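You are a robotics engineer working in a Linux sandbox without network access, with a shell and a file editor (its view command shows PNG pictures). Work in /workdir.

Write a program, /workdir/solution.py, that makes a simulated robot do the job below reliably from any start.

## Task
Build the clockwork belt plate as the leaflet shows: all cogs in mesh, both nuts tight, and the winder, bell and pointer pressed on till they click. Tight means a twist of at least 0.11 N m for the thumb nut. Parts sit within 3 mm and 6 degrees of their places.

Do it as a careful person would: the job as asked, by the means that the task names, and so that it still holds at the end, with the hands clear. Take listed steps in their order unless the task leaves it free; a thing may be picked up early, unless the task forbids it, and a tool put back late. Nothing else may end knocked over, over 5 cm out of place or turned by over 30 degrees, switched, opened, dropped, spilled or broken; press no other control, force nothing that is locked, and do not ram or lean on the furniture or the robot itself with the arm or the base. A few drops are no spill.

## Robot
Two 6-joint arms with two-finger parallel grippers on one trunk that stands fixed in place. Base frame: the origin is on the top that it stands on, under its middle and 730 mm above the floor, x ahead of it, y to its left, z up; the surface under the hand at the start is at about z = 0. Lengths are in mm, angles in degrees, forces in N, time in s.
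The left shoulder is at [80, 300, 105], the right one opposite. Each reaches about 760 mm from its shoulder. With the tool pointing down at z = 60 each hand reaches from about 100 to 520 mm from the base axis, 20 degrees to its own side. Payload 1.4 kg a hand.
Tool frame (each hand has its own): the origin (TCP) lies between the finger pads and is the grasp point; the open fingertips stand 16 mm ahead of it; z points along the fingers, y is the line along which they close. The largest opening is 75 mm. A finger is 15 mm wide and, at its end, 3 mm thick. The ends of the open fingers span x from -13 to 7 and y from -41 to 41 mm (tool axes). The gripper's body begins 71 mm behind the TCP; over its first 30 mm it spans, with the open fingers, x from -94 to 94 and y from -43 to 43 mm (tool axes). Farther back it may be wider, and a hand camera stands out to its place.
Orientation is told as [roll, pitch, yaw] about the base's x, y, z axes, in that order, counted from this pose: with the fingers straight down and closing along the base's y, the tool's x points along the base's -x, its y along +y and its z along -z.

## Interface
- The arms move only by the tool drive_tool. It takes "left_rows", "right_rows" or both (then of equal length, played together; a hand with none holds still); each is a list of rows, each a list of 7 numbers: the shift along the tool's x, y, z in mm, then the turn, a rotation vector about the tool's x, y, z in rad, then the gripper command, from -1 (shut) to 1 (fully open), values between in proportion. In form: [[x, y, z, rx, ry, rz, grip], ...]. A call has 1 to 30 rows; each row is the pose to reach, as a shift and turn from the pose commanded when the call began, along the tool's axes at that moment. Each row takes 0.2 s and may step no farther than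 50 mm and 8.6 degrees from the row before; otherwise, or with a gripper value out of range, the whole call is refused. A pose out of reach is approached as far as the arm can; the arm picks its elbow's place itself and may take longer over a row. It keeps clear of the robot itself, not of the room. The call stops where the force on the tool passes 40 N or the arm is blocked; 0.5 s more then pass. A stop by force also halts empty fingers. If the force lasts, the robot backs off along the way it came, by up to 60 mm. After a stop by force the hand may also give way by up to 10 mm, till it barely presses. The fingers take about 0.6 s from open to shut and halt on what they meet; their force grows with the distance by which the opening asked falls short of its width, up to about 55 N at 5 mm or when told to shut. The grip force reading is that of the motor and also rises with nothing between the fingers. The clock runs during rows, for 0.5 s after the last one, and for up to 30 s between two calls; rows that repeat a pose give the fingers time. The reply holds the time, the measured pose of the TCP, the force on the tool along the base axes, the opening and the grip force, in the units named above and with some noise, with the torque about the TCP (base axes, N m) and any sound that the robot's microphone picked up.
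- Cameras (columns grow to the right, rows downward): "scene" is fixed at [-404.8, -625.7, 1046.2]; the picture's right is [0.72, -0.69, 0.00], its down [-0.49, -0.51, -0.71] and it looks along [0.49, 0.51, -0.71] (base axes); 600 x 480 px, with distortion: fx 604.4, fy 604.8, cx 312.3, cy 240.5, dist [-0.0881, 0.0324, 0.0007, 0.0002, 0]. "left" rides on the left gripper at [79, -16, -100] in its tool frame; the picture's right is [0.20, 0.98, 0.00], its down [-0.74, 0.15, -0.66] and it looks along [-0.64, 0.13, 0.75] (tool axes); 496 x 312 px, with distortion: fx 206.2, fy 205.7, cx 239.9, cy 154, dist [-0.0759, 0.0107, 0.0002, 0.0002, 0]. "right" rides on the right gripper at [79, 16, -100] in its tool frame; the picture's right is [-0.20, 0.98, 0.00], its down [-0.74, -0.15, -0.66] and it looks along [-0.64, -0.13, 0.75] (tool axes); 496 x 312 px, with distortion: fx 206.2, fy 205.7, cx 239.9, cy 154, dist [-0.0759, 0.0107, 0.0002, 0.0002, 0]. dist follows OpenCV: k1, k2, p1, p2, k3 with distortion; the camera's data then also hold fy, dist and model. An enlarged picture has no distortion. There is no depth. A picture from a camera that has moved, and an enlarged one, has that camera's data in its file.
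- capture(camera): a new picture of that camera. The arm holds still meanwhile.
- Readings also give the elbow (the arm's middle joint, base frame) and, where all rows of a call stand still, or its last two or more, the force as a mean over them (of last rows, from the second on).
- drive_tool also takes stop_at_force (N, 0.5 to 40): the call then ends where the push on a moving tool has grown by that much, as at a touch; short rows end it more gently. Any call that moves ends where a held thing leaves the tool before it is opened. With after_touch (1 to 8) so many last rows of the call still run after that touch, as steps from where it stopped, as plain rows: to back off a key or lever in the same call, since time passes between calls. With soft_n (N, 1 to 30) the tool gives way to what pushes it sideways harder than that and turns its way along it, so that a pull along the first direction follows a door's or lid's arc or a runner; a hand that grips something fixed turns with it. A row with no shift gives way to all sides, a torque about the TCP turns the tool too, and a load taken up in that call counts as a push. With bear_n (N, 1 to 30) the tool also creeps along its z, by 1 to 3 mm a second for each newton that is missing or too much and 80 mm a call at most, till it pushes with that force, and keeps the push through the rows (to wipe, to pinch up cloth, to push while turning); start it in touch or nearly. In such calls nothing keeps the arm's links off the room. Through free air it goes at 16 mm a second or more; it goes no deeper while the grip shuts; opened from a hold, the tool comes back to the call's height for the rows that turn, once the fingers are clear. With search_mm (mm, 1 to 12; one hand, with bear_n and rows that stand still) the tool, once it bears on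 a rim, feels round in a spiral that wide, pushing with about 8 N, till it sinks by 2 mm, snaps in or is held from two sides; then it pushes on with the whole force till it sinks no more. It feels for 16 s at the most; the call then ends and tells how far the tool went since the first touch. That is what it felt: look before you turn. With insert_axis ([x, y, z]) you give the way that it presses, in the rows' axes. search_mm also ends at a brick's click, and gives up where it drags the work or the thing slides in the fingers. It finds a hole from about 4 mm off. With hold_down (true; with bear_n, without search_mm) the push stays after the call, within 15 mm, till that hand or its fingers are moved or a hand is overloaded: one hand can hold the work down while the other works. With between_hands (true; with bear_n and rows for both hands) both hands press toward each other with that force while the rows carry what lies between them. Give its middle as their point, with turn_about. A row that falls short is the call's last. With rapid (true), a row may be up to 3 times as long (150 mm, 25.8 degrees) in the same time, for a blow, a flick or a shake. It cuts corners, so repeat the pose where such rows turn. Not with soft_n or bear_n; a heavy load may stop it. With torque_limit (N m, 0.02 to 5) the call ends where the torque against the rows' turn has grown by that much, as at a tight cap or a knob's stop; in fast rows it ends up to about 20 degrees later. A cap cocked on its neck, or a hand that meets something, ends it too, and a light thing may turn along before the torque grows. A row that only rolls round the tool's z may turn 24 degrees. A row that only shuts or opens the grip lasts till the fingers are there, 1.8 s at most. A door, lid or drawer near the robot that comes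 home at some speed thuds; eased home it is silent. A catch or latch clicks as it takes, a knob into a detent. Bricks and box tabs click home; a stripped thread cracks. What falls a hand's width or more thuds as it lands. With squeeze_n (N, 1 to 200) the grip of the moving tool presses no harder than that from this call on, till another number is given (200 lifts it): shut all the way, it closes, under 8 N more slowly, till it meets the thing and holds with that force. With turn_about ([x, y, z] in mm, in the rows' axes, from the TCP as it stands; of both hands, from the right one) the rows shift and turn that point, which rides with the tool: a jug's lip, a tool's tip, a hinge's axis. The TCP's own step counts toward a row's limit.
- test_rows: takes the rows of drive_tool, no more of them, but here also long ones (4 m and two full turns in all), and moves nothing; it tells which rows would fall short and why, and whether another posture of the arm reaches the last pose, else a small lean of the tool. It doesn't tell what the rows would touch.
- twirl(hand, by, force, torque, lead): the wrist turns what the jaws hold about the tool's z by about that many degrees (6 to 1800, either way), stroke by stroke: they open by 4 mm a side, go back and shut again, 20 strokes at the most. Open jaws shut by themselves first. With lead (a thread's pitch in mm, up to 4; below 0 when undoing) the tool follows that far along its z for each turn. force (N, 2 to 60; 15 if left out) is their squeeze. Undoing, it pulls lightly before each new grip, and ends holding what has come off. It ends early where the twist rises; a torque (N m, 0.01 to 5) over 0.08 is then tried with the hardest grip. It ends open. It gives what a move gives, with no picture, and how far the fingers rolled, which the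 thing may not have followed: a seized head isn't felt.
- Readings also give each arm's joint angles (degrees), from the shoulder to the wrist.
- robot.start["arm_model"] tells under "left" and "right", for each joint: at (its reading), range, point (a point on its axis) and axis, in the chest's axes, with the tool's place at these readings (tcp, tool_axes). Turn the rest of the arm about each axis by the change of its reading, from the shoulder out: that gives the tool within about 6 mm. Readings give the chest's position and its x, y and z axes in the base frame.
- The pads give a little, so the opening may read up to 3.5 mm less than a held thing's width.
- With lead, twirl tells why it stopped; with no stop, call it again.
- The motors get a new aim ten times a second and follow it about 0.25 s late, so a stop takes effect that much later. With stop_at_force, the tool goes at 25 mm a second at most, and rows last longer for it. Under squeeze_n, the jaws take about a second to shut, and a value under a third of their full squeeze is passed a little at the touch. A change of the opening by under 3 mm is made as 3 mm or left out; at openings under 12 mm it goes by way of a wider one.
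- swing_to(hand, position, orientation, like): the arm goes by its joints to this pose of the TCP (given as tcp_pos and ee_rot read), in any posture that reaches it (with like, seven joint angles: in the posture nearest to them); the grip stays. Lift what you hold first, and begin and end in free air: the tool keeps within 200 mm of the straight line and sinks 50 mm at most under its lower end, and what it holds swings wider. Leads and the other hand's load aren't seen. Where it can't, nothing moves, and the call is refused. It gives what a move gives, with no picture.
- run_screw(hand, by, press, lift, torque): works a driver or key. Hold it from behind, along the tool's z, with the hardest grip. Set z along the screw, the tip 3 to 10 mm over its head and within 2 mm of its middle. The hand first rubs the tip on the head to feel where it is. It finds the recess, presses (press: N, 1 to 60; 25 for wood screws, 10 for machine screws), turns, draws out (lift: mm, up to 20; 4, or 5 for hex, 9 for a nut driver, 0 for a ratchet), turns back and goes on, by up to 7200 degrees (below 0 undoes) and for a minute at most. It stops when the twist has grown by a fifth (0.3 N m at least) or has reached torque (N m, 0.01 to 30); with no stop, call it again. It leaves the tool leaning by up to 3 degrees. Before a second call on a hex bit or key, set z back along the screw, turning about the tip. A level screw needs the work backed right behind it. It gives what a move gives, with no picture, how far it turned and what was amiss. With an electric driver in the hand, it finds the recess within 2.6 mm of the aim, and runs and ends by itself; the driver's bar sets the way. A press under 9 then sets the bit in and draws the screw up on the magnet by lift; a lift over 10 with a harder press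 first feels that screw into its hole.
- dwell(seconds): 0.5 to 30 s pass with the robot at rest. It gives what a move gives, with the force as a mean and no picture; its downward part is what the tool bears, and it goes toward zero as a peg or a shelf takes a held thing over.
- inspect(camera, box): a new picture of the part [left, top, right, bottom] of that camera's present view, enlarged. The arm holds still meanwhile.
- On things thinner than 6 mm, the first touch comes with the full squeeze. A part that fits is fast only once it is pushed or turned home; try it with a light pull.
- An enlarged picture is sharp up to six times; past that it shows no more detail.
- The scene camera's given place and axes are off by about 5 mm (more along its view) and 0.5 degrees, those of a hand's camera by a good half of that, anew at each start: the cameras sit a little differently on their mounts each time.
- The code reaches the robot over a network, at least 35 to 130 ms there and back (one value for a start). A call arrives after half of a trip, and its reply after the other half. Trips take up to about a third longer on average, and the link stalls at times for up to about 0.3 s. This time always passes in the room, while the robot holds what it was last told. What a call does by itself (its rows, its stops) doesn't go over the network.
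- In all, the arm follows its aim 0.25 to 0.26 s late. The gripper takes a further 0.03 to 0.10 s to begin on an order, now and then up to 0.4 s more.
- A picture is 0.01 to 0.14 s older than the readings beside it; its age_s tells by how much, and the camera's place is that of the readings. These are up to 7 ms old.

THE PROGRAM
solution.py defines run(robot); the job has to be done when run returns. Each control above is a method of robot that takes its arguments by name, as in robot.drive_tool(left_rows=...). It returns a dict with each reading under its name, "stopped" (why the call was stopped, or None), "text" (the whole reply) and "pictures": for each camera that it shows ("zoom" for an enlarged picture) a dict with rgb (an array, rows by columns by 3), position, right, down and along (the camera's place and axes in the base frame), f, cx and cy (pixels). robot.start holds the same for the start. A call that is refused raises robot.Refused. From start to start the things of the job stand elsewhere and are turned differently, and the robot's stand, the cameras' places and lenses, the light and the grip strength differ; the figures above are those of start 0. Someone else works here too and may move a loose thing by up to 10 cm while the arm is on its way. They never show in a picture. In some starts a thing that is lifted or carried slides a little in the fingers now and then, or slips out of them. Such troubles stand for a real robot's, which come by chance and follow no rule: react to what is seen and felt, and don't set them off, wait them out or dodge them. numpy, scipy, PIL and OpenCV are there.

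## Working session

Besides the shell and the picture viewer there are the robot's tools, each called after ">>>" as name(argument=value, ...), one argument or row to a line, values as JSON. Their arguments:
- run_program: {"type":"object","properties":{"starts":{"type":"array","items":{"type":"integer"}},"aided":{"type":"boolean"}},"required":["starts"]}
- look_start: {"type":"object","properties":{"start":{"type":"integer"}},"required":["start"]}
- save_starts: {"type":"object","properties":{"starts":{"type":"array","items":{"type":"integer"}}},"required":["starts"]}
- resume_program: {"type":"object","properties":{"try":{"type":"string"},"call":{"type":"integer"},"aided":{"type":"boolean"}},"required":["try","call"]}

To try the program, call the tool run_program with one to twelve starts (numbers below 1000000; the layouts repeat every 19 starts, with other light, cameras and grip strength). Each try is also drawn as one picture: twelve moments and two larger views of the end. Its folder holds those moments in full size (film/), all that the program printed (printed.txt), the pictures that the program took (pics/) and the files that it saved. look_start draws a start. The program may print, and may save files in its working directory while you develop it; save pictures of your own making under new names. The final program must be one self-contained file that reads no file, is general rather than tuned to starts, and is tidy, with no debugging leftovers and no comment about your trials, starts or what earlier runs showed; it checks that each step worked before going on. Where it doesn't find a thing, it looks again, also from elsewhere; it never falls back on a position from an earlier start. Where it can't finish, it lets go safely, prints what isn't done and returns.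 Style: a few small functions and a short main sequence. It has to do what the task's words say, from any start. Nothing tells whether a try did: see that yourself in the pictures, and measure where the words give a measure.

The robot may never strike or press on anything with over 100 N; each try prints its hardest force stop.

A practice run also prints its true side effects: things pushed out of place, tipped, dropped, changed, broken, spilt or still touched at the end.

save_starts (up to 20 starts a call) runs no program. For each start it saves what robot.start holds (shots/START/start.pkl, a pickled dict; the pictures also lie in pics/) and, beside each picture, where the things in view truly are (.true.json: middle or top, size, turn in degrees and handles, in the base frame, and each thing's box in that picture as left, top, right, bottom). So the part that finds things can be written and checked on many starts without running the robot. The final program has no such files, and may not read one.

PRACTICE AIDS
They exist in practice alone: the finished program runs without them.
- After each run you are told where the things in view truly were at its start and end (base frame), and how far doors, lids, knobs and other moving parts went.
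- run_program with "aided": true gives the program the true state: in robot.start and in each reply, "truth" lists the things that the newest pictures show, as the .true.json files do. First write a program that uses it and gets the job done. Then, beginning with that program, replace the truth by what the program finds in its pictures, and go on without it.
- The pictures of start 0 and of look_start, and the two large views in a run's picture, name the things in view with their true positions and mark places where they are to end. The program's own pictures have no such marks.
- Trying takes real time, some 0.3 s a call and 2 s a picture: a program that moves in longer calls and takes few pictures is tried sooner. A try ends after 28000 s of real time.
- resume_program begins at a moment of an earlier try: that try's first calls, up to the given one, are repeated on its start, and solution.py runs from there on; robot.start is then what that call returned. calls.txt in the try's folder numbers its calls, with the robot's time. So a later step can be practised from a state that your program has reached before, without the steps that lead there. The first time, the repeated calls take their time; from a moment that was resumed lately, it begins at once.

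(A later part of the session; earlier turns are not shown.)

```bash
cd /workdir && cat src/d_kit.py src/g_bench.py
```

```text
# ---------------------------------------------------------------- the kit

# Places on the plate are told from its middle, with x away from the robot and z from the table.
BOARD_TOP, BAR_STAND, PLATE_TOP, WASHER_TOP, BAR_TOP = 9.0, 19.0, 19.5, 19.8, 52.5
BOARD_MIDDLE, BOARD_HALF = np.array([52.0, 0.5]), np.array([165.0, 430.0])
FIXTURES = [(75, -247, 5, 19)] + [(137 + x, y, 6, 19) for x in (-13, 13) for y in (-56, 56)]  # x, y, radius, top
PINS = {"left post": (31, 86.5, 63.0), "right post": (31, -65.5, 63.0),
        "back left": (31, 49.5, 52.9), "back middle": (31, 4, 52.9), "back right": (31, -29, 52.9),
        "front left": (-14.26, 54.21, 48.0), "front middle": (-13.82, -36.95, 48.0),
        "front right": (-18.05, -77.21, 48.0)}
BAR_MIDDLE = 10.5
CAPS = "winder", "bell", "pointer"
# How a part may come to lie after a fall: its slant and its spin about its own axis.
ASLANT = [(15, 0), (30, 0), (45, 0)]
FALLS = {"cog": ASLANT, "bell": ASLANT, "nut": ASLANT + [(90, 0), (180, 0)], "pillar": [(90, 0)],
         "collar": [(15, 0), (90, 0)], "winder": [(0, 0), (80, 0), (125, 0)], "bar": [(0, 0)],
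         "pointer": [(90, 70), (90, -70), (148, 0), (180, 0), *((135, spin) for spin in range(30, 360, 60))]}


@dataclass
class Hold:
    """Where the fingers may take a part."""
    width: float
    height: float  # over its foot: of the fingertips if it stands, of the pads' middle if it lies
    yaws: tuple = tuple(range(0, 360, 15))


@dataclass(eq=False)
class Part:
    name: str
    kind: str
    shape: Shape
    radius: float
    height: float
    hold: Hold
    pin: str
    seat: float  # height of its foot once it is fitted
    period: float = 0  # the turn after which it looks alike; 0 if it is round
    yaw_step: float = 360
    lying_holds: tuple = ()
    pose: np.ndarray = None  # while it is loose and its place is known
    yaw: float = None  # on the plate, once it is on its pin
    fast: bool = False  # it has clicked or come tight
    fitted: bool = False
    strayed: bool = False  # it may have fallen
    setbacks: int = 0

    @property
    def on_pin(self):
        return self.yaw is not None

    @property
    def needs_force(self):
        return self.kind in (*CAPS, "nut") and not self.fast

    def solids(self):
        """Its bodies, those of a cog with their teeth."""
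        teeth = 5.2 * (self.kind == "cog")
        return [(frame, r0 + teeth * (not smooth), r1 + teeth * (not smooth), height, smooth)
                for frame, r0, r1, height, smooth in self.shape.bodies]

    def hull(self):
        """Points on which it may rest."""
        rims = [apply(frame, circle(radius, z)[::2, :3]) for frame, r0, r1, height, _ in self.solids
                for radius, z in ((r0, 0), (r1, height))]
        return np.vstack([self.shape.edges[::3, :3], *rims])

    def fallen_poses(self):
        """The ways it may lie after a fall, on level ground with its middle over the origin."""
        phases, poses = np.arange(0, self.period, self.yaw_step) if self.kind == "cog" else [0], []
        for (slant, spin), phase in itertools.product(FALLS[self.kind], phases):
            step = self.yaw_step if self.period == 360 else 12 / (abs(math.sin(math.radians(slant))) + 0.01)
            poses += [self.set_down(turn(Z, yaw) @ turn(Y, slant) @ turn(Z, spin + phase))
                      for yaw in np.arange(0, 360, step)]
        return poses

    def set_down(self, posture):
        pose = posture @ shift(z=-self.height / 2)
        return shift(z=-apply(pose, self.hull)[:, 2].min()) @ pose

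    def home(self, yaw):
        """Its pose on the plate."""
        x, y, _ = PINS[self.pin]
        return shift(x, BAR_MIDDLE if self.kind == "bar" else y, self.seat) @ turn(Z, yaw)

    @property
    def drop(self):
        """How far it goes down its pin."""
        return PINS[self.pin][2] - self.seat


def plate_shape():
    shape = Shape()
    for name, (x, y, top) in PINS.items():
        pin = Shape([circle(1.82, top), circle(2.98, top - 1.37)], [body(2.98, WASHER_TOP, 2.98, top - 1.37)])
        if "post" not in name:
            pin += Shape([circle(8.04, WASHER_TOP)])
        shape += pin.placed(shift(x, y))
    for x, y in (-43.0, 92.48), (-46.96, 0.39), (-44.99, -91.58), (43.05, -93.52):
        shape += Shape([circle(2.02, 19.7)]).placed(shift(x, y))
    return shape


def wheel(teeth, top):
    pitch = 1.25 * teeth
    root = pitch - 3.05
    flank = np.array([(root + 0.3, 1.38 + 0.017 * teeth, top), (pitch - 0.3, 1.2 + 0.017 * teeth, top),
                      (pitch + 2.15, 0.5, top)])
    gap = move_edges(turn(Z, 180 / teeth), path([(root, -1.2, top), (root, 1.2, top)]))
    tooth = np.vstack([path(flank, 1.6), path(flank * [1, -1, 1], 1.6), path([flank[2], flank[2] * [1, -1, 1]]), gap])
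    return Shape([move_edges(turn(Z, 360 * k / teeth), tooth) for k in range(teeth)],
                 [body(root, top - 6, root, top, smooth=False)])


def cog(name, wheels, height, pin, seat=WASHER_TOP):
    """A cog from its wheels, each as (teeth, top), the largest first."""
    teeth, deck = wheels[0][0], max(top for _, top in wheels)
    shape = sleeve(8, deck, height - 0.15, 3.12)
    for count, top in wheels:  # the teeth of a wheel under the largest one don't show
        shape += wheel(count, top) if top >= wheels[0][1] else Shape([], wheel(count, top).bodies)
    return Part(name, "cog", shape, 1.25 * teeth + 2.2, height, Hold(16, deck + 1.5), pin, seat, 360 / teeth, 90 / teeth)


def spacer(name, kind, height, grip_height, pin, seat):
    shape = Shape([circle(7, 0.4), circle(7, height - 0.4), circle(3.15, height - 1)], [body(7, 0.4, 7, height - 1)])
    return Part(name, kind, shape, 7, height, Hold(14, grip_height), pin, seat, lying_holds=(Hold(14, 0.75 * height),))


def bridge_bar():
    shape = Shape([path([(9, 88, 5), (9, -88, 5), (-9, -88, 5), (-9, 88, 5), (9, 88, 5)], 2.5)])
    for x, y, _ in PINS.values():
        if x > 0:
            shape += Shape([circle(3.6, 5)]).placed(shift(y=y - BAR_MIDDLE))
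    for y in range(-80, 81, 10):
        shape += Shape([], [body(8.9, 0, 8.9, 5, smooth=False)]).placed(shift(y=y))
    return Part("bridge bar", "bar", shape, 88, 5, Hold(18, -2.5, (90, 270)), "left post", BAR_TOP - 5, 360, 1.5,
                (Hold(18, 3, (90, 270)),))


def thumb_nut(pin):
    shape = sleeve(11.7, 3.7, 13, 3.25) + Shape([circle(6.6, 0), circle(3.25, 0)], [body(6.6, 0, 6.6, 3.7, smooth=False)])
    return Part("thumb nut", "nut", shape, 12, 13, Hold(23.5, 3.5), pin, BAR_TOP, lying_holds=(Hold(23.5, 8.4),))


def pointer():
    tail = [path([(7, 2.55 * s, 2.3), (19.5, 0.3 * s, 2.3)]) for s in (1, -1)]
    shape = sleeve(7, 0, 10.2) + Shape([circle(5.1, 13), circle(3.3, 0), *tail], [body(7, 10.2, 5.1, 13)])
    hold = Hold(14, 3.5, (0, 15, 30, 150, 165, 180, 195, 210, 330, 345))  # the tail shows between the fingers
    return Part("red pointer", "pointer", shape, 21, 13, hold, "front right", 38.0, 360, 12, (Hold(14, 8),))


def bell():
    shape = Shape([circle(16.9, 0), circle(14, 14)], [body(16.9, 0, 16.9, 9), body(16.9, 9, 14, 14, smooth=False)])
    return Part("silver bell", "bell", shape, 17, 18, Hold(34, 1.5), "front middle", 38.0)


def winder():
    wing = sleeve(9.7, -2, 2, 4.42) + Shape([circle(4.42, -2)])
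    shape = sum((wing.placed(shift(0, y, 22.8) @ turn(Y, 90)) for y in (-10.05, 10.05)), sleeve(6, 0, 10.9))
    return Part("butterfly winder", "winder", shape, 33, 33, Hold(39.5, 19, (0, 180)), "front left", 38.0, 360, 7,
                (Hold(39.5, 22.8, (0, 180)), Hold(12, 3.5, tuple(range(0, 360, 9)))))


def leaflet():
    """The parts, in the order of the leaflet's steps."""
    return [spacer("cream collar", "collar", 10, 2, "back middle", WASHER_TOP),
            cog("large gold cog", [(24, 6)], 18, "front left"),
            cog("copper double cog", [(20, 16), (12, 6)], 26, "back left"),
            cog("gold double cog", [(16, 6), (10, 16)], 26, "back right"),
            cog("middle silver cog", [(16, 6)], 16, "back middle", WASHER_TOP + 10),
            cog("single copper cog", [(20, 6)], 18, "front middle"),
            cog("small silver cog", [(12, 6)], 18, "front right"),
            spacer("black pillar", "pillar", 28, 19, "left post", PLATE_TOP),
            spacer("black pillar", "pillar", 28, 19, "right post", PLATE_TOP),
            bridge_bar(), thumb_nut("left post"), thumb_nut("right post"), winder(), bell(), pointer()]
# ---------------------------------------------------------------- the bench

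SEARCH_AREA = np.array([-290, -400]), np.array([235, 400])  # round the plate


class Bench:
    """The arms, the plate and the parts, as far as they are known."""

    def __init__(self, robot):
        self.robot, self.parts = robot, leaflet()
        self.scene = camera_pose(robot.start["pictures"]["scene"])
        self.plate = self.board = None  # the board's things are told from the plate's first pose
        self.plate_lost = True
        self.missed = []  # (name, spot) for each part that a close look did not find
        self.arms = [Arm(robot, hand) for hand in SIDE]

    def note(self, part, pose):
        """Notes where a loose part is; whatever else was noted there was a mistake."""
        for other in self.parts:
            if other.pose is not None and not other.on_pin and norm((other.pose - pose)[:2, 3]) < 12:
                other.pose = None
        part.pose = pose

    def landmarks(self, without=None):
        """The plate's shape with the parts that are on it; of a cog only the hub, as it may turn."""
        shape = plate_shape()
        for part in self.parts:
            if part.fitted:
                edges = part.shape.edges
                edges = edges[norm(edges[:, :2], axis=1) < 8.1] if part.kind == "cog" else edges
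                shape += Shape([edges], part.solids).placed(part.home(part.yaw))
            elif part.on_pin and part is not without:
                shape += Shape([], [(*solid[:4], False) for solid in part.solids]).placed(part.home(part.yaw))
        return shape

    def columns(self, without):
        """Upright cylinders (x, y, radius, top) round everything but one part."""
        rows = [(*apply(self.board, np.array([x, y, 0]))[:2], radius, top) for x, y, radius, top in FIXTURES]
        bodies = plate_shape().placed(self.plate).bodies
        for part in self.parts:
            pose = self.plate @ part.home(part.yaw) if part.on_pin else part.pose
            if part is not without and pose is not None:
                bodies += Shape([], part.solids).placed(pose).bodies
        for frame, r0, r1, height, _ in bodies:
            middle, level, radius = apply(frame, height / 2 * Z), abs(frame[2, 2]), max(r0, r1)
            slant = math.sqrt(max(0, 1 - level ** 2))
            rows.append((*middle[:2], radius + slant * height / 2, middle[2] + level * height / 2 + slant * radius))
        return np.array(rows)


def scene_view(bench, frame, low, high, zoom):
    return photograph(bench.robot, "scene", bench.scene, apply(frame, corners([*low, 0], [*high, 50])), zoom)


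def first_plate(bench):
    """The plate's pose, by the scene camera, whose own pose is set right by it, or else by a hand's camera."""
    shape, doubt, area = plate_shape(), [10, 10, 10, 0.5, 0.5, 3], ([160, -440], [460, 440])
    guesses, yaws = [shift(*spot) for spot in grid([220, -330], [400, 330], 95)], range(-12, 13, 2)
    seen = levelled(find_plate(scene_view(bench, np.eye(4), *area, 3), shape, guesses, 50, yaws, doubt)[0])
    seen, share = find_plate(scene_view(bench, seen, [-80, -130], [80, 130], 5), shape, [seen], 30, [-2, 0, 2], doubt)
    if share > SURE - 0.15:
        bench.scene = levelled(seen) @ inv(seen) @ bench.scene
        return levelled(seen)
    for arm, y in itertools.product(bench.arms, (230, 80)):
        arm.travel(arm.raised(shift(280, y * SIDE[arm.hand], 170) @ DOWN))
        view = arm.look(corners([*area[0], 0], [*area[1], 0]), 0.5)
        arm.park()
        seen, share = regain_plate(view, shape, find_plate(view, shape, guesses, 50, yaws, doubt)[0])
        if share > SURE - 0.1:
            return levelled(along_sight(view.eye, seen, -seen[2, 3]))
    raise Trouble("the plate is not found")


def follow_plate(bench, view, shape):
    """Finds the plate anew if it has been moved."""
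    doubt = [10, 10, 0.5, 0.1, 0.1, 3]
    if find_plate(view, shape, [bench.plate], 10, [-2, 0, 2], doubt)[1] < SURE - 0.15:
        guesses = [bench.plate @ shift(*spot) for spot in grid([-130, -130], [130, 130], 90)]
        seen, share = find_plate(view, shape, guesses, 50, range(-30, 31, 2), doubt)
        if share > SURE - 0.1:
            bench.plate = levelled(seen)
    bench.plate_lost = False


def survey(bench):
    """Finds the plate and the loose parts with the scene camera, the arms swung aside."""
    for arm in bench.arms:
        arm.park()
    if bench.plate is None:
        bench.plate = bench.board = first_plate(bench)
    view, shape = scene_view(bench, bench.board, *SEARCH_AREA, 5), bench.landmarks()
    follow_plate(bench, view, shape)
    cover(view, bench.plate, shape.edges)
    search(bench, view, [part for part in bench.parts if not (part.on_pin or part.strayed)],
           [apply(bench.board, spot) for spot in grid(*SEARCH_AREA, 90)])


def twins(part, parts):
    """A double cog looks much like the single one of its size."""
    return [other for other in parts
            if other is not part and not other.on_pin and other.kind == "cog" == part.kind and other.radius == part.radius]


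def search(bench, view, parts, spots):
    """Looks for the parts in a view, those with most edges first, and notes where they are."""
    waiting, doubt = sorted(parts, key=lambda part: -len(part.shape.edges)), [3, 3, 1, 3, 3, 10]
    while waiting:
        part = waiting.pop(0)
        pose, share = (None, 0) if part.pose is None else find_part(view, part, bench, [centre(part, part.pose)], 12, doubt)
        if share < SURE + 0.1:
            pose, share = find_part(view, part, bench, spots, 48, doubt)
        if share < SURE:
            continue
        options = [(share, part, pose)]
        for twin in twins(part, waiting):
            twin_pose, twin_share = find_part(view, twin, bench, [centre(part, pose)], 14, doubt)
            options.append((twin_share, twin, twin_pose))
        _, found, pose = max(options, key=lambda option: option[0])
        cover(view, pose, found.shape.edges)
        if sum(name == found.name and norm(spot - pose[:3, 3]) < 12 for name, spot in bench.missed) > 1:
            waiting.insert(0, part)
            continue
        bench.note(found, pose)
        if found is not part:
            waiting[waiting.index(found)] = part


def screen(view, shape, pose):
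    """Tells a view what a thing at this pose hides."""
    solid = shape.placed(inv(view.pose) @ pose)
    view.screens.append(lambda points: solid.hides(points, np.zeros(3)))


def sight_plate(bench, arm, held=None):
    """A view by the hand's camera and the plate's pose in it."""
    shape = bench.landmarks(held)
    view = arm.look(apply(bench.plate, shape.edges[:, :3]), 0.33)
    if held:
        screen(view, Shape([], held.solids), arm.pose @ arm.grip)
    pose, share = find_plate(view, shape, [bench.plate], 7, [0], [3, 3, 3, 0.5, 0.5, 0.7])
    if share < SURE - 0.05:
        pose, share = clearest(view, shape, [pose, regain_plate(view, shape, bench.plate)[0]])
    bench.plate_lost = share < SURE - 0.2
    if bench.plate_lost:
        raise Trouble("the plate is not seen")
    return view, pose


def sight_fingers(arm):
    shape = finger_outline(arm.width)
    view = arm.look(apply(arm.pose, shape.edges[:, :3]), 0.18)
    view.screens.clear()
    plane = facing(view, apply(arm.pose, FINGERTIP))
    guesses = [shift(*step * plane[:3, 2]) @ arm.pose for step in range(-12, 13, 3)]
    pose, share = clearest(view, shape, [refine(view, shape, pose, [4, 4, 4, 0.2, 0.2, 0.2], (1.6, 1, 0.6, 0.4, 0.3))
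                                         for pose in best_matches(match_poses(view, plane, 11, shape, guesses, 0.4), 3)])
    if share > arm.fingers[0]:
        arm.fingers = share, apply(inv(view.pose) @ pose, FINGERTIP)


def calibrate(bench, arm):
    """Looks at the plate and at the fingers from several postures, to learn the arm's errors."""
    offset = (bench.plate[:3, 3] + [15, 0, 0] - arm_base(arm.hand)) * [1, 1, 0]
    bearing = math.degrees(math.atan2(offset[1], offset[0]))
    spot = shift(*arm_base(arm.hand)[:2], CRUISE - 10) @ turn(Z, bearing) @ shift(min(norm(offset), 430))
    arm.opening = 56.0
    for x, y, yaw, lean in (-30, 0, 0, 8), (0, -20, 50, 5), (0, 20, -50, 5), (10, 0, 15, 30), (-60, 0, -15, 0):
        q = arm.raised(spot @ shift(x, y) @ turn(Y, -lean) @ turn(Z, yaw) @ DOWN, 0)
        arm.move([q]) if arm.plate_sightings else arm.travel(q)
        with contextlib.suppress(Trouble):
            view, seen = sight_plate(bench, arm)
            if agreement(view, bench.landmarks(), seen).mean() > SURE - 0.05:
                arm.plate_sightings.append((arm.q, bench.plate @ inv(seen) @ view.pose))
        if arm.fingers[0] < 0.85:
            sight_fingers(arm)
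        arm.fit_errors()
    if len(arm.plate_sightings) < 3:
        arm.plate_sightings.clear()
        raise Trouble(f"the {arm.hand} camera does not find the plate")
    bench.plate_lost = False


def take_over(bench, arm):
    """Clears the bench for this arm."""
    for other in bench.arms:
        if other is not arm:
            other.park()
    if not arm.plate_sightings:
        calibrate(bench, arm)
```

```bash
cd /workdir && cat src/h_plan.py; cat dev/log.py dev/m1.py res.sh; ls runs | tail; grep -n "pointer\|press\|check\|entry" runs/032_*105*/printed.txt | tail -20
```

```text
# ---------------------------------------------------------------- planning

SIGHT = unit(FINGERTIP - [79, 0, -100])  # from the hand's camera to the fingertips
SPARE = 6.0  # between each open finger and the part that it comes down to
LYING_LEANS = 0, 15, 30, 45, 51, 57, 60, 63, 66, 72, 80, 90, 102, 115, 130, 138, 160  # from a part's axis
TIP_CORNERS = np.array([(-5, 0, 16), (7, 0, 16.0)])


@functools.cache
def hand_points(opening):
    """Points on the fingers, the gripper's body and the camera, in the tool's frame."""
    points = []
    for z in 16, 12, 8, 4, 0, -5, -11, -16, -22, -30, -40, -55, -70:
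        back, thickness = finger_at(z)
        points += [(x, side * (opening / 2 + y), z) for x in np.linspace(back, 7, 3 + int((7 - back) / (7 - z / 5)))
                   for y in (0, thickness) for side in (1, -1)]
    points += itertools.product((-94, -50, -10, 30), (-45, 0, 45), (-71, -110, -170))
    points += itertools.product((64, 94), (-30, -15, 0, 15, 30), (-86, -100, -114))
    return np.array(points, float)


def clearance(bench, columns, pose, opening):
    """The room that the hand has to spare at this pose, at most 6 mm; below 0 it may touch something."""
    local = hand_points(round(opening))
    points, lever = apply(pose, local), norm(local[:, [0, 2]] - [0, 16], axis=1)
    floor = points[:, 2] - 0.035 * np.maximum(lever - 8, 0)
    if (floor < ground(bench, points, 2)).any():
        return -1.0
    near = columns[norm(columns[:, :2] - pose[:2, 3], axis=1) < 200 + columns[:, 2]]
    gaps = norm(points[:, None, :2] - near[:, :2], axis=2) - near[:, 2] - 1.5 - 0.03 * lever[:, None]
    return np.where(floor[:, None] > near[:, 3] + 0.6, 6, gaps).min(initial=6)


def effort(bench, arm, columns, pose, rise, opening):
    """How awkward it is to come down to this pose from that much higher; infinite if it can't be done."""
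    q = arm.joints_for(pose)
    room = slack(q)
    room = min(room, slack(arm.joints_for(shift(z=rise) @ pose))) if room > 3 else room
    spare = clearance(bench, columns, pose, opening) if room > 3 else -1
    if spare < 0:
        return math.inf
    grazing = max(0, math.degrees(math.acos(-pose[2, :3] @ SIGHT)) - 34)  # a flat view tells depth badly
    posture = 0.04 * abs(q[5]) + 0.05 * abs(q[4] - 90) + 0.25 * max(0, 55 - q[2])
    return posture + max(0, 8 - room) + 1.5 * (6 - spare) + (grazing / 14) ** 2


@functools.cache
def hand_at(height, yaw, lean):
    """The tool's pose in a part's frame, with its lower fingertip corner at that height."""
    pose = turn(Z, yaw) @ turn(Y, -lean) @ DOWN @ shift(z=-11)
    return shift(z=height - apply(pose, TIP_CORNERS)[:, 2].min()) @ pose


def astride(bench, grasp, point, width):
    """The tool, turned like this, with its fingertips as far down past a point as the ground lets them; or None."""
    up = unit(grasp[2, :3] * [1, 0, 1])
    grasp = at(grasp, point) @ shift(-1 + 5.5 * np.clip(up[0] / 0.3, -1, 1), 0, -16)
    tips = apply(grasp, corners([-5, -width / 2 - SPARE - 3, 16], [7, width / 2 + SPARE + 3, 16]))
    depth = min(7, (tips[:, 2] - ground(bench, tips) - 0.1).min() / (grasp[2, :3] @ up))
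    return grasp @ shift(*-depth * up) if depth > 1.8 else None


def grasps(bench, part, pose):
    """Ways to hold a part that is at this pose, as (cost, the tool's pose, the width held)."""
    lying = part.lying_holds and (tilt(pose) > 35 or part.kind == "bar" and pose[2, 3] < BAR_STAND - 5)
    leans = (0,) if part.kind == "nut" and part.on_pin else (0, 8, 16, 24, 32, -8, -16)
    if lying:
        leans = sorted({side * lean for lean in LYING_LEANS for side in (1, -1)})
    chance = np.random.default_rng(part.setbacks)
    for hold in part.lying_holds if lying else [part.hold]:
        for yaw, lean in itertools.product(hold.yaws, leans):
            grasp, cost = pose @ hand_at(hold.height, yaw, lean), 0.1 * abs(lean) + 6 * (part.kind == "nut" and lean != 0)
            if grasp[2, 2] > -0.68 or lying and abs(grasp[2, 1]) > 0.45:
                continue
            if lying:
                grasp, cost = astride(bench, grasp, apply(pose, hold.height * Z), hold.width), 10 * abs(grasp[2, 1])
            if grasp is not None:  # after a setback other ways come first
                yield cost + chance.uniform(0, min(6, 3 * part.setbacks)), grasp, hold.width


def cheapest(options):
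    return min(options, key=lambda option: option[0])


class Errand:
    """A part that is to be taken to any one of some poses, coming down to it from that much higher."""

    def __init__(self, bench, part, targets, rise):
        self.bench, self.part, self.targets, self.rise = bench, part, targets, rise
        self.columns, self.known, self.planned = bench.columns(part), {}, targets[0]

    def choices(self, grip):
        """The targets, each with a cost of its own."""
        return [(0, target) for target in self.targets]

    def target(self, arm, grip, width):
        """The easiest target for the part if it is held like this: (effort, pose)."""
        key = arm.hand, width, *grip.round(2).flat
            self.known[key] = cheapest(
                (cost + effort(self.bench, arm, self.columns, target @ inv(grip), self.rise, width + 7), target)
                for cost, target in self.choices(grip))

    def destination(self, arm):
        """The target that suits the part as it is held now, or else the one that was planned."""
        cost, target = self.target(arm, arm.grip, arm.width)
        return target if cost < math.inf else self.planned

    def grasp(self, arm, pose):
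        """The easiest way to take the part from this pose: (effort in all, the tool's pose, the width held)."""
        options = [(cost + effort(self.bench, arm, self.columns, grasp, 22, width + 2 * SPARE), grasp, width)
                   for cost, grasp, width in grasps(self.bench, self.part, pose)]
        best = math.inf, None, None
        for cost, grasp, width in sorted(options, key=lambda option: option[0])[:60]:
            if cost < best[0]:
                cost += self.target(arm, inv(grasp) @ pose, width)[0]
                best = cheapest([best, (cost, grasp, width)])
        return best

    def best_arm(self, pose):
        """The arm for which it is easiest: (effort, arm)."""
        return cheapest((self.grasp(arm, pose)[0] + 4 * arm.parked + 3 * min(arm.stops, 3), arm)
                        for arm in self.bench.arms)


class Righting(Errand):
    """A fallen part that is to be set down at a place, as nearly upright as the hand can turn it."""

    def choices(self, grip):
        poses = [self.part.set_down(turn(Z, yaw) @ turn(Y, lean) @ DOWN @ at(grip, 0))
                 for yaw in range(0, 360, 20) for lean in (-45, -30, 0, 30, 45)]
        least = min(map(tilt, poses))
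        return [(0.5 * tilt(pose), shift(*self.targets[0][:3, 3]) @ pose) for pose in poses if tilt(pose) < least + 50]


def mounting(bench, part):
    """The errand of putting a part on its pin; the winder is turned its way only once it is there."""
    yaws = {"bar": [0], "pointer": [-90]}.get(part.kind, range(0, 360, 15))
    return Errand(bench, part, [bench.plate @ part.home(yaw) for yaw in yaws], part.drop + 7 + RISE)


def free_places(bench, part):
    """For each free spot on the board, the nearest to the robot first, the poses in which a part may lie there."""
    columns, posture = bench.columns(part), ON_ITS_SIDE if part.kind == "winder" else np.eye(4)
    spots = [apply(bench.board, spot) + BOARD_TOP * Z for spot in grid([-85, -330], [130, 330], 30)]
    spots = [spot for spot in spots
             if (norm(columns[:, :2] - spot[:2], axis=1) - columns[:, 2]).min() > part.radius + 14
             and (ground(bench, spot + circle(part.radius + 12, 0)[:, :3]) == BOARD_TOP).all()]
    return [[shift(*spot) @ turn(Z, yaw) @ posture for yaw in range(0, 360, 15)]
            for spot in sorted(spots, key=lambda spot: norm((spot - [270, 0, 0]) * [1, 0.5, 0]))[:30]]


def relays(bench, part):
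    """Ways to bring a part to a place from which one of the arms can mount it: (effort, arm, errand)."""
    onward = mounting(bench, part)
    for targets in free_places(bench, part):
        targets = targets[::2] if part.period == 360 else targets
        costs = [onward.best_arm(target)[0] for target in (targets if part.period == 360 else targets[:1])]
        if min(costs) < math.inf:
            errand = Errand(bench, part, [target for target, cost in zip(targets, itertools.cycle(costs))
                                          if cost < min(costs) + 4], 22)
            cost, arm = errand.best_arm(part.pose)
            yield cost + min(costs), arm, errand


def rightings(bench, part):
    """The same for a part that has fallen over, and that may have to be turned more than once."""
    for targets in free_places(bench, part)[::3] if part.strayed and tilt(part.pose) > 25 else ():
        errand = Righting(bench, part, targets, 22)
        yield *errand.best_arm(part.pose), errand


def plan_relay(bench, part):
    """An arm and an errand that bring a part closer to being mounted."""
    for ways in relays, rightings:
        options = list(itertools.islice((way for way in ways(bench, part) if way[0] < math.inf), 4))
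        if options:
            return cheapest(options)[1:]
    bench.missed.append((part.name, part.pose[:3, 3]))
    part.pose = None
    raise Trouble(f"there is no way to bring the {part.name} within reach")
# ---- development logging
import pickle, os
np.set_printoptions(precision=2,suppress=True,linewidth=200)
_N=[0]; _T0=time.time(); _print=print
def print(*a,**k):
    with open('log.txt','a') as f: _print(*a,file=f)
def _shot(view,shape,pose,tag,size=420):
    u=projected(view,shape,pose)[1] if pose is not None else np.zeros((0,2))
    im=view.rgb[:,:,::-1].copy(); k=2 if im.shape[1]<700 else 1
    im=cv2.resize(im,None,fx=k,fy=k,interpolation=cv2.INTER_CUBIC)
    for p in (u+.5)*k-.5: cv2.circle(im,tuple(int(x) for x in np.round(p*16)),14,(255,255,0),-1,cv2.LINE_AA,4)
    _N[0]+=1; name=f'v{_N[0]:03d}_{tag}'.replace(' ','_'); cv2.imwrite(name+'.jpg',im); return name
def _keep(_name,view,**k):
    pickle.dump(dict(png=cv2.imencode('.png',view.rgb)[1],pose=view.pose,focal=view.focal,centre=view.centre,
        screens=[getattr(s,'keywords',None) for s in view.screens],**k),open(_name+'.pkl','wb'))
_fh=find_near
def find_near(view,part,guesses,reach,*a,**k):
    expected=guesses[1 if reach>5 else 0]
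    pose,share=_fh(view,part,guesses,reach,*a,**k); n=_shot(view,part.shape,pose,('held ' if reach>5 else 'pin ')+part.name); _keep(n,view,expected=expected,found=pose,name=part.name)
    print('   ',n,'%.2f'%share,None if pose is None else np.r_[pose[:3,3]-expected[:3,3],to_vector(inv(expected)@pose)[3:]]); return pose,share
_rp=regain_plate
def regain_plate(view,shape,guess):
    pose,share=_rp(view,shape,guess); n=_shot(view,shape,pose,'regain'); print('   ',n,'%.2f'%share,to_vector(pose)); return pose,share
_fp=find_plate
def find_plate(view,shape,guesses,reach,*a,**k):
    pose,share=_fp(view,shape,guesses,reach,*a,**k)
    if reach<=15:
        n=_shot(view,shape,pose,'plate'); print('   ',n,'%.2f'%share,to_vector(pose),len(projected(view,shape,pose)[0]))
    return pose,share
_fq=find_part
def find_part(view,part,bench,spots,reach,*a,**k):
    pose,share=_fq(view,part,bench,spots,reach,*a,**k)
    if reach>15:
        n='scene '+part.name
        if view.focal<2000 and norm(view.eye-bench.plate[:3,3])<600: n=_shot(view,part.shape,pose,'loose '+part.name); _keep(n,view,spots=spots,plate=bench.plate,found=pose,name=part.name)
        print('   ',n,'%.2f'%share,None if pose is None else (pose[:3,3],round(tilt(pose),1)))
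    return pose,share
_se=search
def search(bench,view,*a,**k):
    if norm(view.eye-bench.plate[:3,3])>600 and not os.path.exists('mosaic.pkl'): _keep('mosaic',view,plate=bench.plate)
    return _se(bench,view,*a,**k)
_cal=calibrate
def calibrate(bench,arm):
    _cal(bench,arm); print('    errors',arm.hand,arm.errors,arm.fingers)
class Counted:
    def __init__(s,robot,n=0): s.t=0; print(time.ctime()); s.r,s.n,s.start,s.Refused=robot,n,robot.start,robot.Refused
    def __getattr__(s,name):
        f=getattr(s.r,name)
        def call(**k):
            r=f(**k); s.n+=1; s.t=r.get('time',s.t)
            extra=[l for l in r['text'].split('\n') if not l.startswith(('left_','right_','left joints allow','right joints allow','time:','chest','stops so far','stopped in'))]
            if name not in('inspect','capture') and (extra or r.get('stopped')): print('    !',s.n,name,r.get('stopped'),extra)
            return r
        return call
def save_state(bench,i):
    r=bench.robot; bench.robot=None
    for a in bench.arms: a.robot=None
    st=dict(plate=bench.plate,parts=[(p.pose,p.yaw,p.fast,p.fitted) for p in bench.parts],arms=[dict(a.__dict__) for a in bench.arms],n=r.n,i=i,start=r.start,extra={k:v for k,v in bench.__dict__.items() if k not in('robot','parts','arms','plate')})
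    pickle.dump(st,open(f'state{i:02d}.pkl','wb')); bench.robot=r
    for a in bench.arms: a.robot=r
    print(f'== step {i} {bench.parts[i].name if i<15 else ""}: call {r.n}, {time.time()-_T0:.0f} s, sim {r.t:.0f}')
def load_state(robot,path):
    st=pickle.load(open(path,'rb')); r=Counted(robot,st['n']); r.start=st['start']
    b=Bench.__new__(Bench); b.robot,b.parts,b.plate,b.arms=r,leaflet(),st['plate'],[]; b.__dict__.update(st['extra'])
    for p,t in zip(b.parts,st['parts']): p.pose,p.yaw,p.fast,p.fitted=t
    for d in st['arms']:
        a=Arm.__new__(Arm); a.__dict__.update(d); a.robot=r; a.command=d.get('command',a.aim); a.stops=d.get('stops',0); a.fingers=d.get('fingers',(SURE,None)); a.trails=d.get('trails',np.array([TRAIL,TRAIL+[0,0,0,.9,0,0]])); b.arms.append(a)
    return b,st['i']
def truth(robot,*names):
    r=robot.capture(camera='left'); r2=robot.capture(camera='scene'); seen=[]
    T=r.get('truth',[]),r2.get('truth',[])
    for t in T:
        for o in (t if isinstance(t,list) else t.get('things',[])):
            line=(o['name'],o.get('centre'),o.get('yaw'),o.get('tilt'))
            if any(n in o['name'] for n in names) and line not in seen: seen.append(line)
    print('    truth',seen)
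_SL=[]; _send=Arm.send
def _s2(self,aims,**k):
    try: _send(self,aims,**k)
    finally:
        _SL.append((self.hand,self.q,self.command,self.reply[self.hand+'_force'],self.reply[self.hand+'_torque'])); pass
Arm.send=_s2
_install=install; _run=run; _B=[]
def install(bench,part):
    save_state(bench,bench.parts.index(part)); _B[:]=[bench]
    try: _install(bench,part)
    except Trouble:
        import traceback; print('FAILED',part.name,traceback.format_exc()[-600:]); raise
def run(robot):
    _run(Counted(robot)); bench=_B[0]; save_state(bench,15)
    _print('fitted',''.join('%x'%p.setbacks if p.fitted else 'X' for p in bench.parts))
#!/bin/bash
# res.sh rundir step last [template]
sed "s#STATE#$1/state$(printf %02d $2).pkl#; s#LAST#$3#" /workdir/dev/${4:-r}.py > /workdir/dev/_r.py
cd /workdir && python3 build.py $(ls src/*.py) dev/log.py dev/_r.py && grep "== step $2 " runs/$1/log.txt
032_start106
032_start107
032_start108
032_start109
032_start110
032_start111
033_start109
034_start109
035_start109
036_start109
```

```bash
cd /workdir && awk '/== step 14/{f=1} f' runs/032_start105/log.txt | cut -c1-220 | head -60; for d in runs/032_*; do echo $d; awk '/== step 14/{f=1} f' $d/log.txt | grep -E "held_|press|check" | cut -c1-150; done | head -150
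```

```text
== step 14 red pointer: call 727, 3553 s, sim 1106
red pointer [430.55 273.64   8.72] left 3.780976322557321
    v165_loose_red_pointer 0.82 (array([428.61, 275.41,  10.62]), 0.4)
  loose [428.37 275.49  10.83] 1.8299333323382836
   gap [[1.25 1.4  0.85]] [-0.08 -0.58  0.69 -0.89  0.33 -0.18] [  8.81  25.36  94.92  57.94  88.66 -78.24]
   gap [[ 3.38 -0.42  0.97]] [-0.06 -0.05 -0.21 -0.52 -0.07  0.16] [  8.81  25.36  94.92  57.94  88.66 -78.24]
   gap [[ 0.29 -2.23  2.3 ]] [ 0.47 -0.41  0.1  -0.08  0.27  0.26] [  8.81  25.36  94.92  57.94  88.66 -78.24]
   gap [[ 1.21 -0.41  2.01]] [-0.04 -0.29 -0.1  -0.09 -0.13  0.17] [  8.81  25.36  94.92  57.94  88.66 -78.24]
    v166_held_red_pointer 0.78 [ 0.52 -4.3  -4.57 -1.05  1.04 -3.54]
   gap [[0.83 0.79 0.99]] [-0.04 -0.28  0.12 -0.09  0.26 -0.11] [45.18 19.78 90.78 65.92 89.26 -7.24]
    v167_held_red_pointer 0.81 [-0.03 -0.01  0.01 -0.13  0.    0.  ]
    v168_plate 0.64 [305.45 140.67  -0.35  -0.44   0.17   4.92] 861
   gap [[ 0.12 -0.17  3.02]] [-0.03 -0.23 -0.4   0.45 -0.03  0.18] [45.   19.21 92.25 64.73 88.93 -7.2 ]
   gap [[ 0.86  0.51 -0.67]] [-0.17 -0.11  0.28 -0.35 -0.07 -0.35] [45.   19.21 92.25 64.73 88.93 -7.2 ]
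   gap [[-1.04  0.1   1.33]] [ 0.11 -0.2  -0.03  0.25 -0.02  0.02] [45.   19.21 92.25 64.73 88.93 -7.2 ]
  depth [1.46 1.46] 1.0583887611389997 [-0.99  0.48]
    v169_held_red_pointer 0.85 [ 0.04  0.   -0.01  0.2   0.03  0.02]
    v170_plate 0.67 [305.19 141.02   0.33  -0.34   0.88   4.93] 852
  entry 2.9901081244439434 1.7846339531514204 0.8131824980371722 1.201937151133703
   gap [[-0.71  0.04  0.6 ]] [ 0.   -0.45  0.42 -0.28 -0.16 -0.05] [45.16 19.58 91.29 65.63 89.18 -7.07]
    v171_held_red_pointer 0.83 [ 0.6  -0.52 -1.06 -0.09 -0.02 -0.  ]
    v172_plate 0.63 [305.77 139.87   0.    -0.59   0.26   4.77] 871
   gap [[ 0.73 -1.26  2.54]] [ 0.14 -0.37 -0.15 -0.06  0.16  0.13] [44.92 19.53 91.92 64.75 88.67 -7.44]
   gap [[0.82 1.02 0.95]] [-0.25 -0.53  0.44 -0.37 -0.03  0.03] [44.92 19.53 91.92 64.75 88.67 -7.44]
   gap [[ 1.18 -0.46  1.95]] [-0.09 -0.17 -0.26  0.08 -0.04 -0.2 ] [44.92 19.53 91.92 64.75 88.67 -7.44]
  depth [8.91] 8.801187266524323 [ 0.03 -0.09]
    v173_held_red_pointer 0.74 [-1.12  0.7   0.84 -2.09  1.32 -0.17]
    v174_plate 0.66 [305.28 140.19  -0.08  -0.61   0.56   4.88] 770
  entry 8.681088677225311 7.979339296582964 0.460432048715709 2.4632337969791944
  press 8 0.6391545609957419 [-0.54  0.35] 0.0058566560902319695 [-1.1, 1.0, 5.2]
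  press 14 -0.05617375600109398 [-0.65  0.09] 0.10651391193135458 [-0.3, 1.1, 11.5]
  press 18 -0.5612085472136741 [-0.89 -0.23] 0.10363460582523513 [0.1, 1.7, 14.4]
    ! 767 drive_tool None ['heard: snap']
  press 22 -1.843926608376961 [-0.7  -0.24] 0.1077591409460969 [-0.2, 1.1, 18.9]
    v175_plate 0.65 [307.1  139.46   0.8   -0.52   0.32   4.85] 892
    v176_pin_red_pointer 0.66 [-1.42  0.54  2.92 -0.19 -0.42  5.21]
  check 0.6641421 1.173491670532865 0.7292076421297454 0.46097514980713455 -84.67998018467286
All parts are fitted.
== step 15 : call 775, 3745 s, sim 1184
runs/032_start100
    v228_held_red_pointer 0.66 [-2.61 -0.46  2.86 -0.96 -0.4  -0.32]
    v229_held_red_pointer 0.77 [-0.25 -2.27 -5.21  0.9   1.18 -2.06]
    v231_held_red_pointer 0.75 [ 0.13  1.64  2.01 -0.11  2.16 -0.27]
  press 8 -0.33566324977478246 [-1.67 -0.58] -0.15297217312954717 [-1.4, 1.6, 6.7]
  press 14 -1.0307016508731977 [-1.6  -1.37] -0.04480971137708343 [-1.1, 1.7, 11.0]
  press 18 -1.5398635708996053 [-1.96 -1.68] -0.13419916279491712 [-0.7, 1.0, 14.6]
  press 22 -2.8179717595135756 [-2.23 -2.21] -0.010211086190326919 [0.1, 1.4, 18.3]
  check 0.802288 0.9032700951486999 0.3327353427729742 0.36048493328390285 -88.02586448439658
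runs/032_start101
    v158_held_red_pointer 0.78 [-0.26 -0.11 -2.63  0.62 -0.8   0.52]
    v159_held_red_pointer 0.72 [ 0.06 -1.73  3.01 -0.2   1.95 -0.06]
    v161_held_red_pointer 0.61 [ 0.56 -1.   -0.38  2.25 -4.7  -1.22]
  press 8 2.1676211495375597 [-0.85 -0.13] 0.47483997941742845 [2.2, 0.1, 0.3]
  press 14 1.3656404001662068 [-1.29  0.6 ] 0.47370490148019456 [1.3, 1.2, 6.7]
  press 18 0.7662547296786926 [-1.19  0.6 ] 0.5736947140037374 [1.3, 0.1, 10.8]
  press 22 0.2670010590143477 [-1.43  0.69] 0.6718545073710669 [1.9, 1.8, 15.0]
  press 26 -0.8319037276562113 [-1.43  0.88] 0.6718545764165075 [1.3, -0.2, 17.5]
  check 0.77855533 0.29759402496688014 0.21226799452474332 1.7102306830673049 -88.5088431253014
runs/032_start102
    v164_held_red_pointer 0.76 [ 1.88  1.9  -4.09  3.84  0.11  1.02]
    v165_held_red_pointer 0.71 [-0.42 -0.4  -0.97 -2.    0.71 -0.55]
    v167_held_red_pointer 0.59 [-0.05  0.17  0.15 -0.24  0.2   0.12]
  press 8 0.3431681674581668 [-0.44 -0.58] 0.0034706085519195518 [0.7, -0.3, 8.7]
  press 14 -0.1633375542868336 [-0.99 -1.11] 0.09908372084359933 [0.6, -0.3, 13.0]
  press 18 -1.3621469806090403 [-0.69 -1.11] 0.09901845897341363 [-0.4, -0.2, 18.3]
  check 0.5953899 1.7885916637742036 0.4797581043819009 1.0520571506238516 -89.56265597341812
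runs/032_start103
    v184_held_red_pointer 0.79 [-0.59 -0.56 -2.64  0.58  0.47  2.07]
    v185_held_red_pointer 0.77 [-0.27 -1.15  0.98 -1.06 -1.6  -0.41]
    v187_held_red_pointer 0.76 [ 0.28 -0.35  0.46  1.4   0.08 -1.2 ]
  press 8 1.0210769080865703 [-0.73  0.08] 0.43646358676832187 [-0.1, -0.8, 4.5]
  press 14 -0.014483454635822568 [-0.86  0.35] 0.530896213227375 [0.3, 0.0, 12.4]
  press 18 -0.5659572357664402 [-1.33  0.41] 0.6252537987116809 [-0.9, -0.2, 17.2]
  press 22 -1.5018208693708814 [-1.36  0.07] 0.6197223569763388 [-0.4, -1.1, 19.8]
  check 0.7860468 1.5529595443884303 0.5975148653405167 1.1939162982847888 -89.28943989633754
runs/032_start104
    v162_held_red_pointer 0.84 [-0.39 -0.52 -0.83 -0.46  0.11 -5.51]
    v163_held_red_pointer 0.66 [ 0.07 -0.11  0.03  0.39 -0.58 -0.2 ]
    v165_held_red_pointer 0.63 [-0.01  0.1   0.02  0.11  0.45 -0.37]
  press 8 0.6064283991619206 [-1.1  -0.83] -0.12433625936030525 [-0.4, 0.3, 5.1]
  press 14 -0.5128244424196211 [-1.57 -1.05] -0.11408768734107012 [-0.4, 1.6, 10.9]
  press 18 -1.0097247502962574 [-1.95 -1.52] -0.21410146773468555 [0.5, 0.7, 14.3]
  press 22 -2.179489877347571 [-1.89 -1.7 ] -0.2161013596829685 [-0.3, 0.9, 17.6]
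  press 26 -3.024975201222027 [-2.14 -2.17] -0.22041768804364156 [-0.5, 1.5, 21.3]
  press 29 -3.498843021778562 [-2.56 -2.14] -0.22269307556692264 [-0.1, 1.4, 23.7]
  check 0.6754891 1.8653291816873685 0.43371645250768104 1.1472632736799557 -91.3497497163523
  check 0.75274736 1.945690614799465 0.23899183436442611 1.0501220423226387 -88.95080177516591
  check 0.76692605 1.4380268309041944 0.2564629980355915 1.1842934698075573 -89.4401788366946
  press 8 0.3475234916691434 [ 1.14 -0.59] 0.4645769136177906 [-1.5, 2.7, 8.0]
  press 14 -0.9140415564118598 [ 0.8  -1.06] 0.4623196179545742 [-1.9, 2.4, 14.5]
  press 18 -1.3119265432349039 [ 0.8  -1.25] 0.4622790523554686 [-0.8, 1.3, 16.6]
  press 22 -2.639991495171138 [ 0.54 -1.3 ] 0.45848143644986644 [-1.2, 1.6, 20.6]
  check 0.71649206 1.1638165549932562 0.2843475417264667 1.0196486222349566 -89.38558881121183
runs/032_start105
    v166_held_red_pointer 0.78 [ 0.52 -4.3  -4.57 -1.05  1.04 -3.54]
    v167_held_red_pointer 0.81 [-0.03 -0.01  0.01 -0.13  0.    0.  ]
    v169_held_red_pointer 0.85 [ 0.04  0.   -0.01  0.2   0.03  0.02]
    v171_held_red_pointer 0.83 [ 0.6  -0.52 -1.06 -0.09 -0.02 -0.  ]
    v173_held_red_pointer 0.74 [-1.12  0.7   0.84 -2.09  1.32 -0.17]
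  press 8 0.6391545609957419 [-0.54  0.35] 0.0058566560902319695 [-1.1, 1.0, 5.2]
  press 14 -0.05617375600109398 [-0.65  0.09] 0.10651391193135458 [-0.3, 1.1, 11.5]
  press 18 -0.5612085472136741 [-0.89 -0.23] 0.10363460582523513 [0.1, 1.7, 14.4]
  press 22 -1.843926608376961 [-0.7  -0.24] 0.1077591409460969 [-0.2, 1.1, 18.9]
  check 0.6641421 1.173491670532865 0.7292076421297454 0.46097514980713455 -84.67998018467286
runs/032_start106
runs/032_start107
    v155_held_red_pointer 0.74 [ 2.03  4.41 -3.16 -0.57  1.17  2.56]
    v156_held_red_pointer 0.85 [-0.02  0.07  0.15  0.21 -0.32 -0.23]
    v158_held_red_pointer 0.82 [-0.06  0.2   0.15 -0.06  0.16  0.17]
  press 8 1.2701632265457334 [-0.68 -0.87] 0.1502141606091945 [-1.5, -1.8, 6.4]
  press 14 0.3904489911879949 [-0.81 -1.03] 0.03602791882134547 [-0.9, -1.8, 12.0]
  press 18 -0.11153922239009262 [-0.52 -0.74] -0.06371383347963362 [-0.7, -0.1, 15.7]
  press 22 -1.297322016260523 [-0.1  -0.47] 0.035760579297665386 [0.4, -1.1, 20.9]
  check 0.7482407 0.6754422849192437 0.11906455486622478 0.5925939813994471 -89.74658020813077
runs/032_start108
    v157_held_red_pointer 0.71 [ 1.27 -0.8  -1.18  0.39 -0.03  2.51]
    v158_held_red_pointer 0.60 [ 0.17 -0.26  0.31  0.8   0.14 -0.35]
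    v160_held_red_pointer 0.52 [-1.46 -7.59  6.45 -3.3  -5.9  -1.31]
    v162_held_red_pointer 0.58 [ 1.87  9.64 -6.74  2.93  5.84  1.55]
    v164_held_red_pointer 0.45 [-0.09  0.77 -2.87 -3.4  -4.46 -1.26]
    v166_held_red_pointer 0.61 [ 1.55  6.76 -4.72  3.12  4.45  0.79]
    v168_held_red_pointer 0.44 [ 0.07  0.83 -2.45 -1.53 -3.54 -1.35]
    v170_held_red_pointer 0.44 [ 0.74  1.19 -1.03  2.58 -0.18 -1.62]
    v172_held_red_pointer 0.45 [ 0.34  1.88 -1.55  0.97  1.03 -0.31]
    v174_held_red_pointer 0.45 [-0.11 -1.38  1.61  0.37  0.47  0.11]
    v176_held_red_pointer 0.52 [-0.72 -0.03  1.28 -2.67  3.68  3.97]
  press 8 0.5717671302408291 [ 0.7  -1.29] -0.32673239004987725 [-0.3, -0.4, 14.0]
  check 0.79609984 1.1346920357808408 0.2665294605131561 1.4886739331968266 -90.01085993218403
runs/032_start109
runs/032_start110
runs/032_start111
    v163_held_red_pointer 0.76 [-0.1   0.81 -0.41  0.9   2.36  0.44]
    v164_held_red_pointer 0.71 [-0.52 -0.53  0.   -1.93 -2.    1.51]
    v166_held_red_pointer 0.73 [ 0.43  0.21  0.32  1.54  1.7  -1.18]
  press 8 2.313587639190608 [-0.77 -0.23] 0.4110064839662426 [3.1, 2.8, 8.1]
  press 14 1.4081349801111784 [-1.1   0.07] 0.6107347933969974 [2.7, 2.2, 11.5]
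  press 18 0.8076286301231548 [-1.37  0.11] 0.7117929627421122 [2.6, 1.6, 16.3]
  press 22 -0.39880713769826315 [-1.41  0.1 ] 0.7116252637470851 [1.2, 1.6, 17.0]
  check 0.73720026 1.5101952512440162 0.48956958879581436 0.7479826423146165 -89.76712296182536
```

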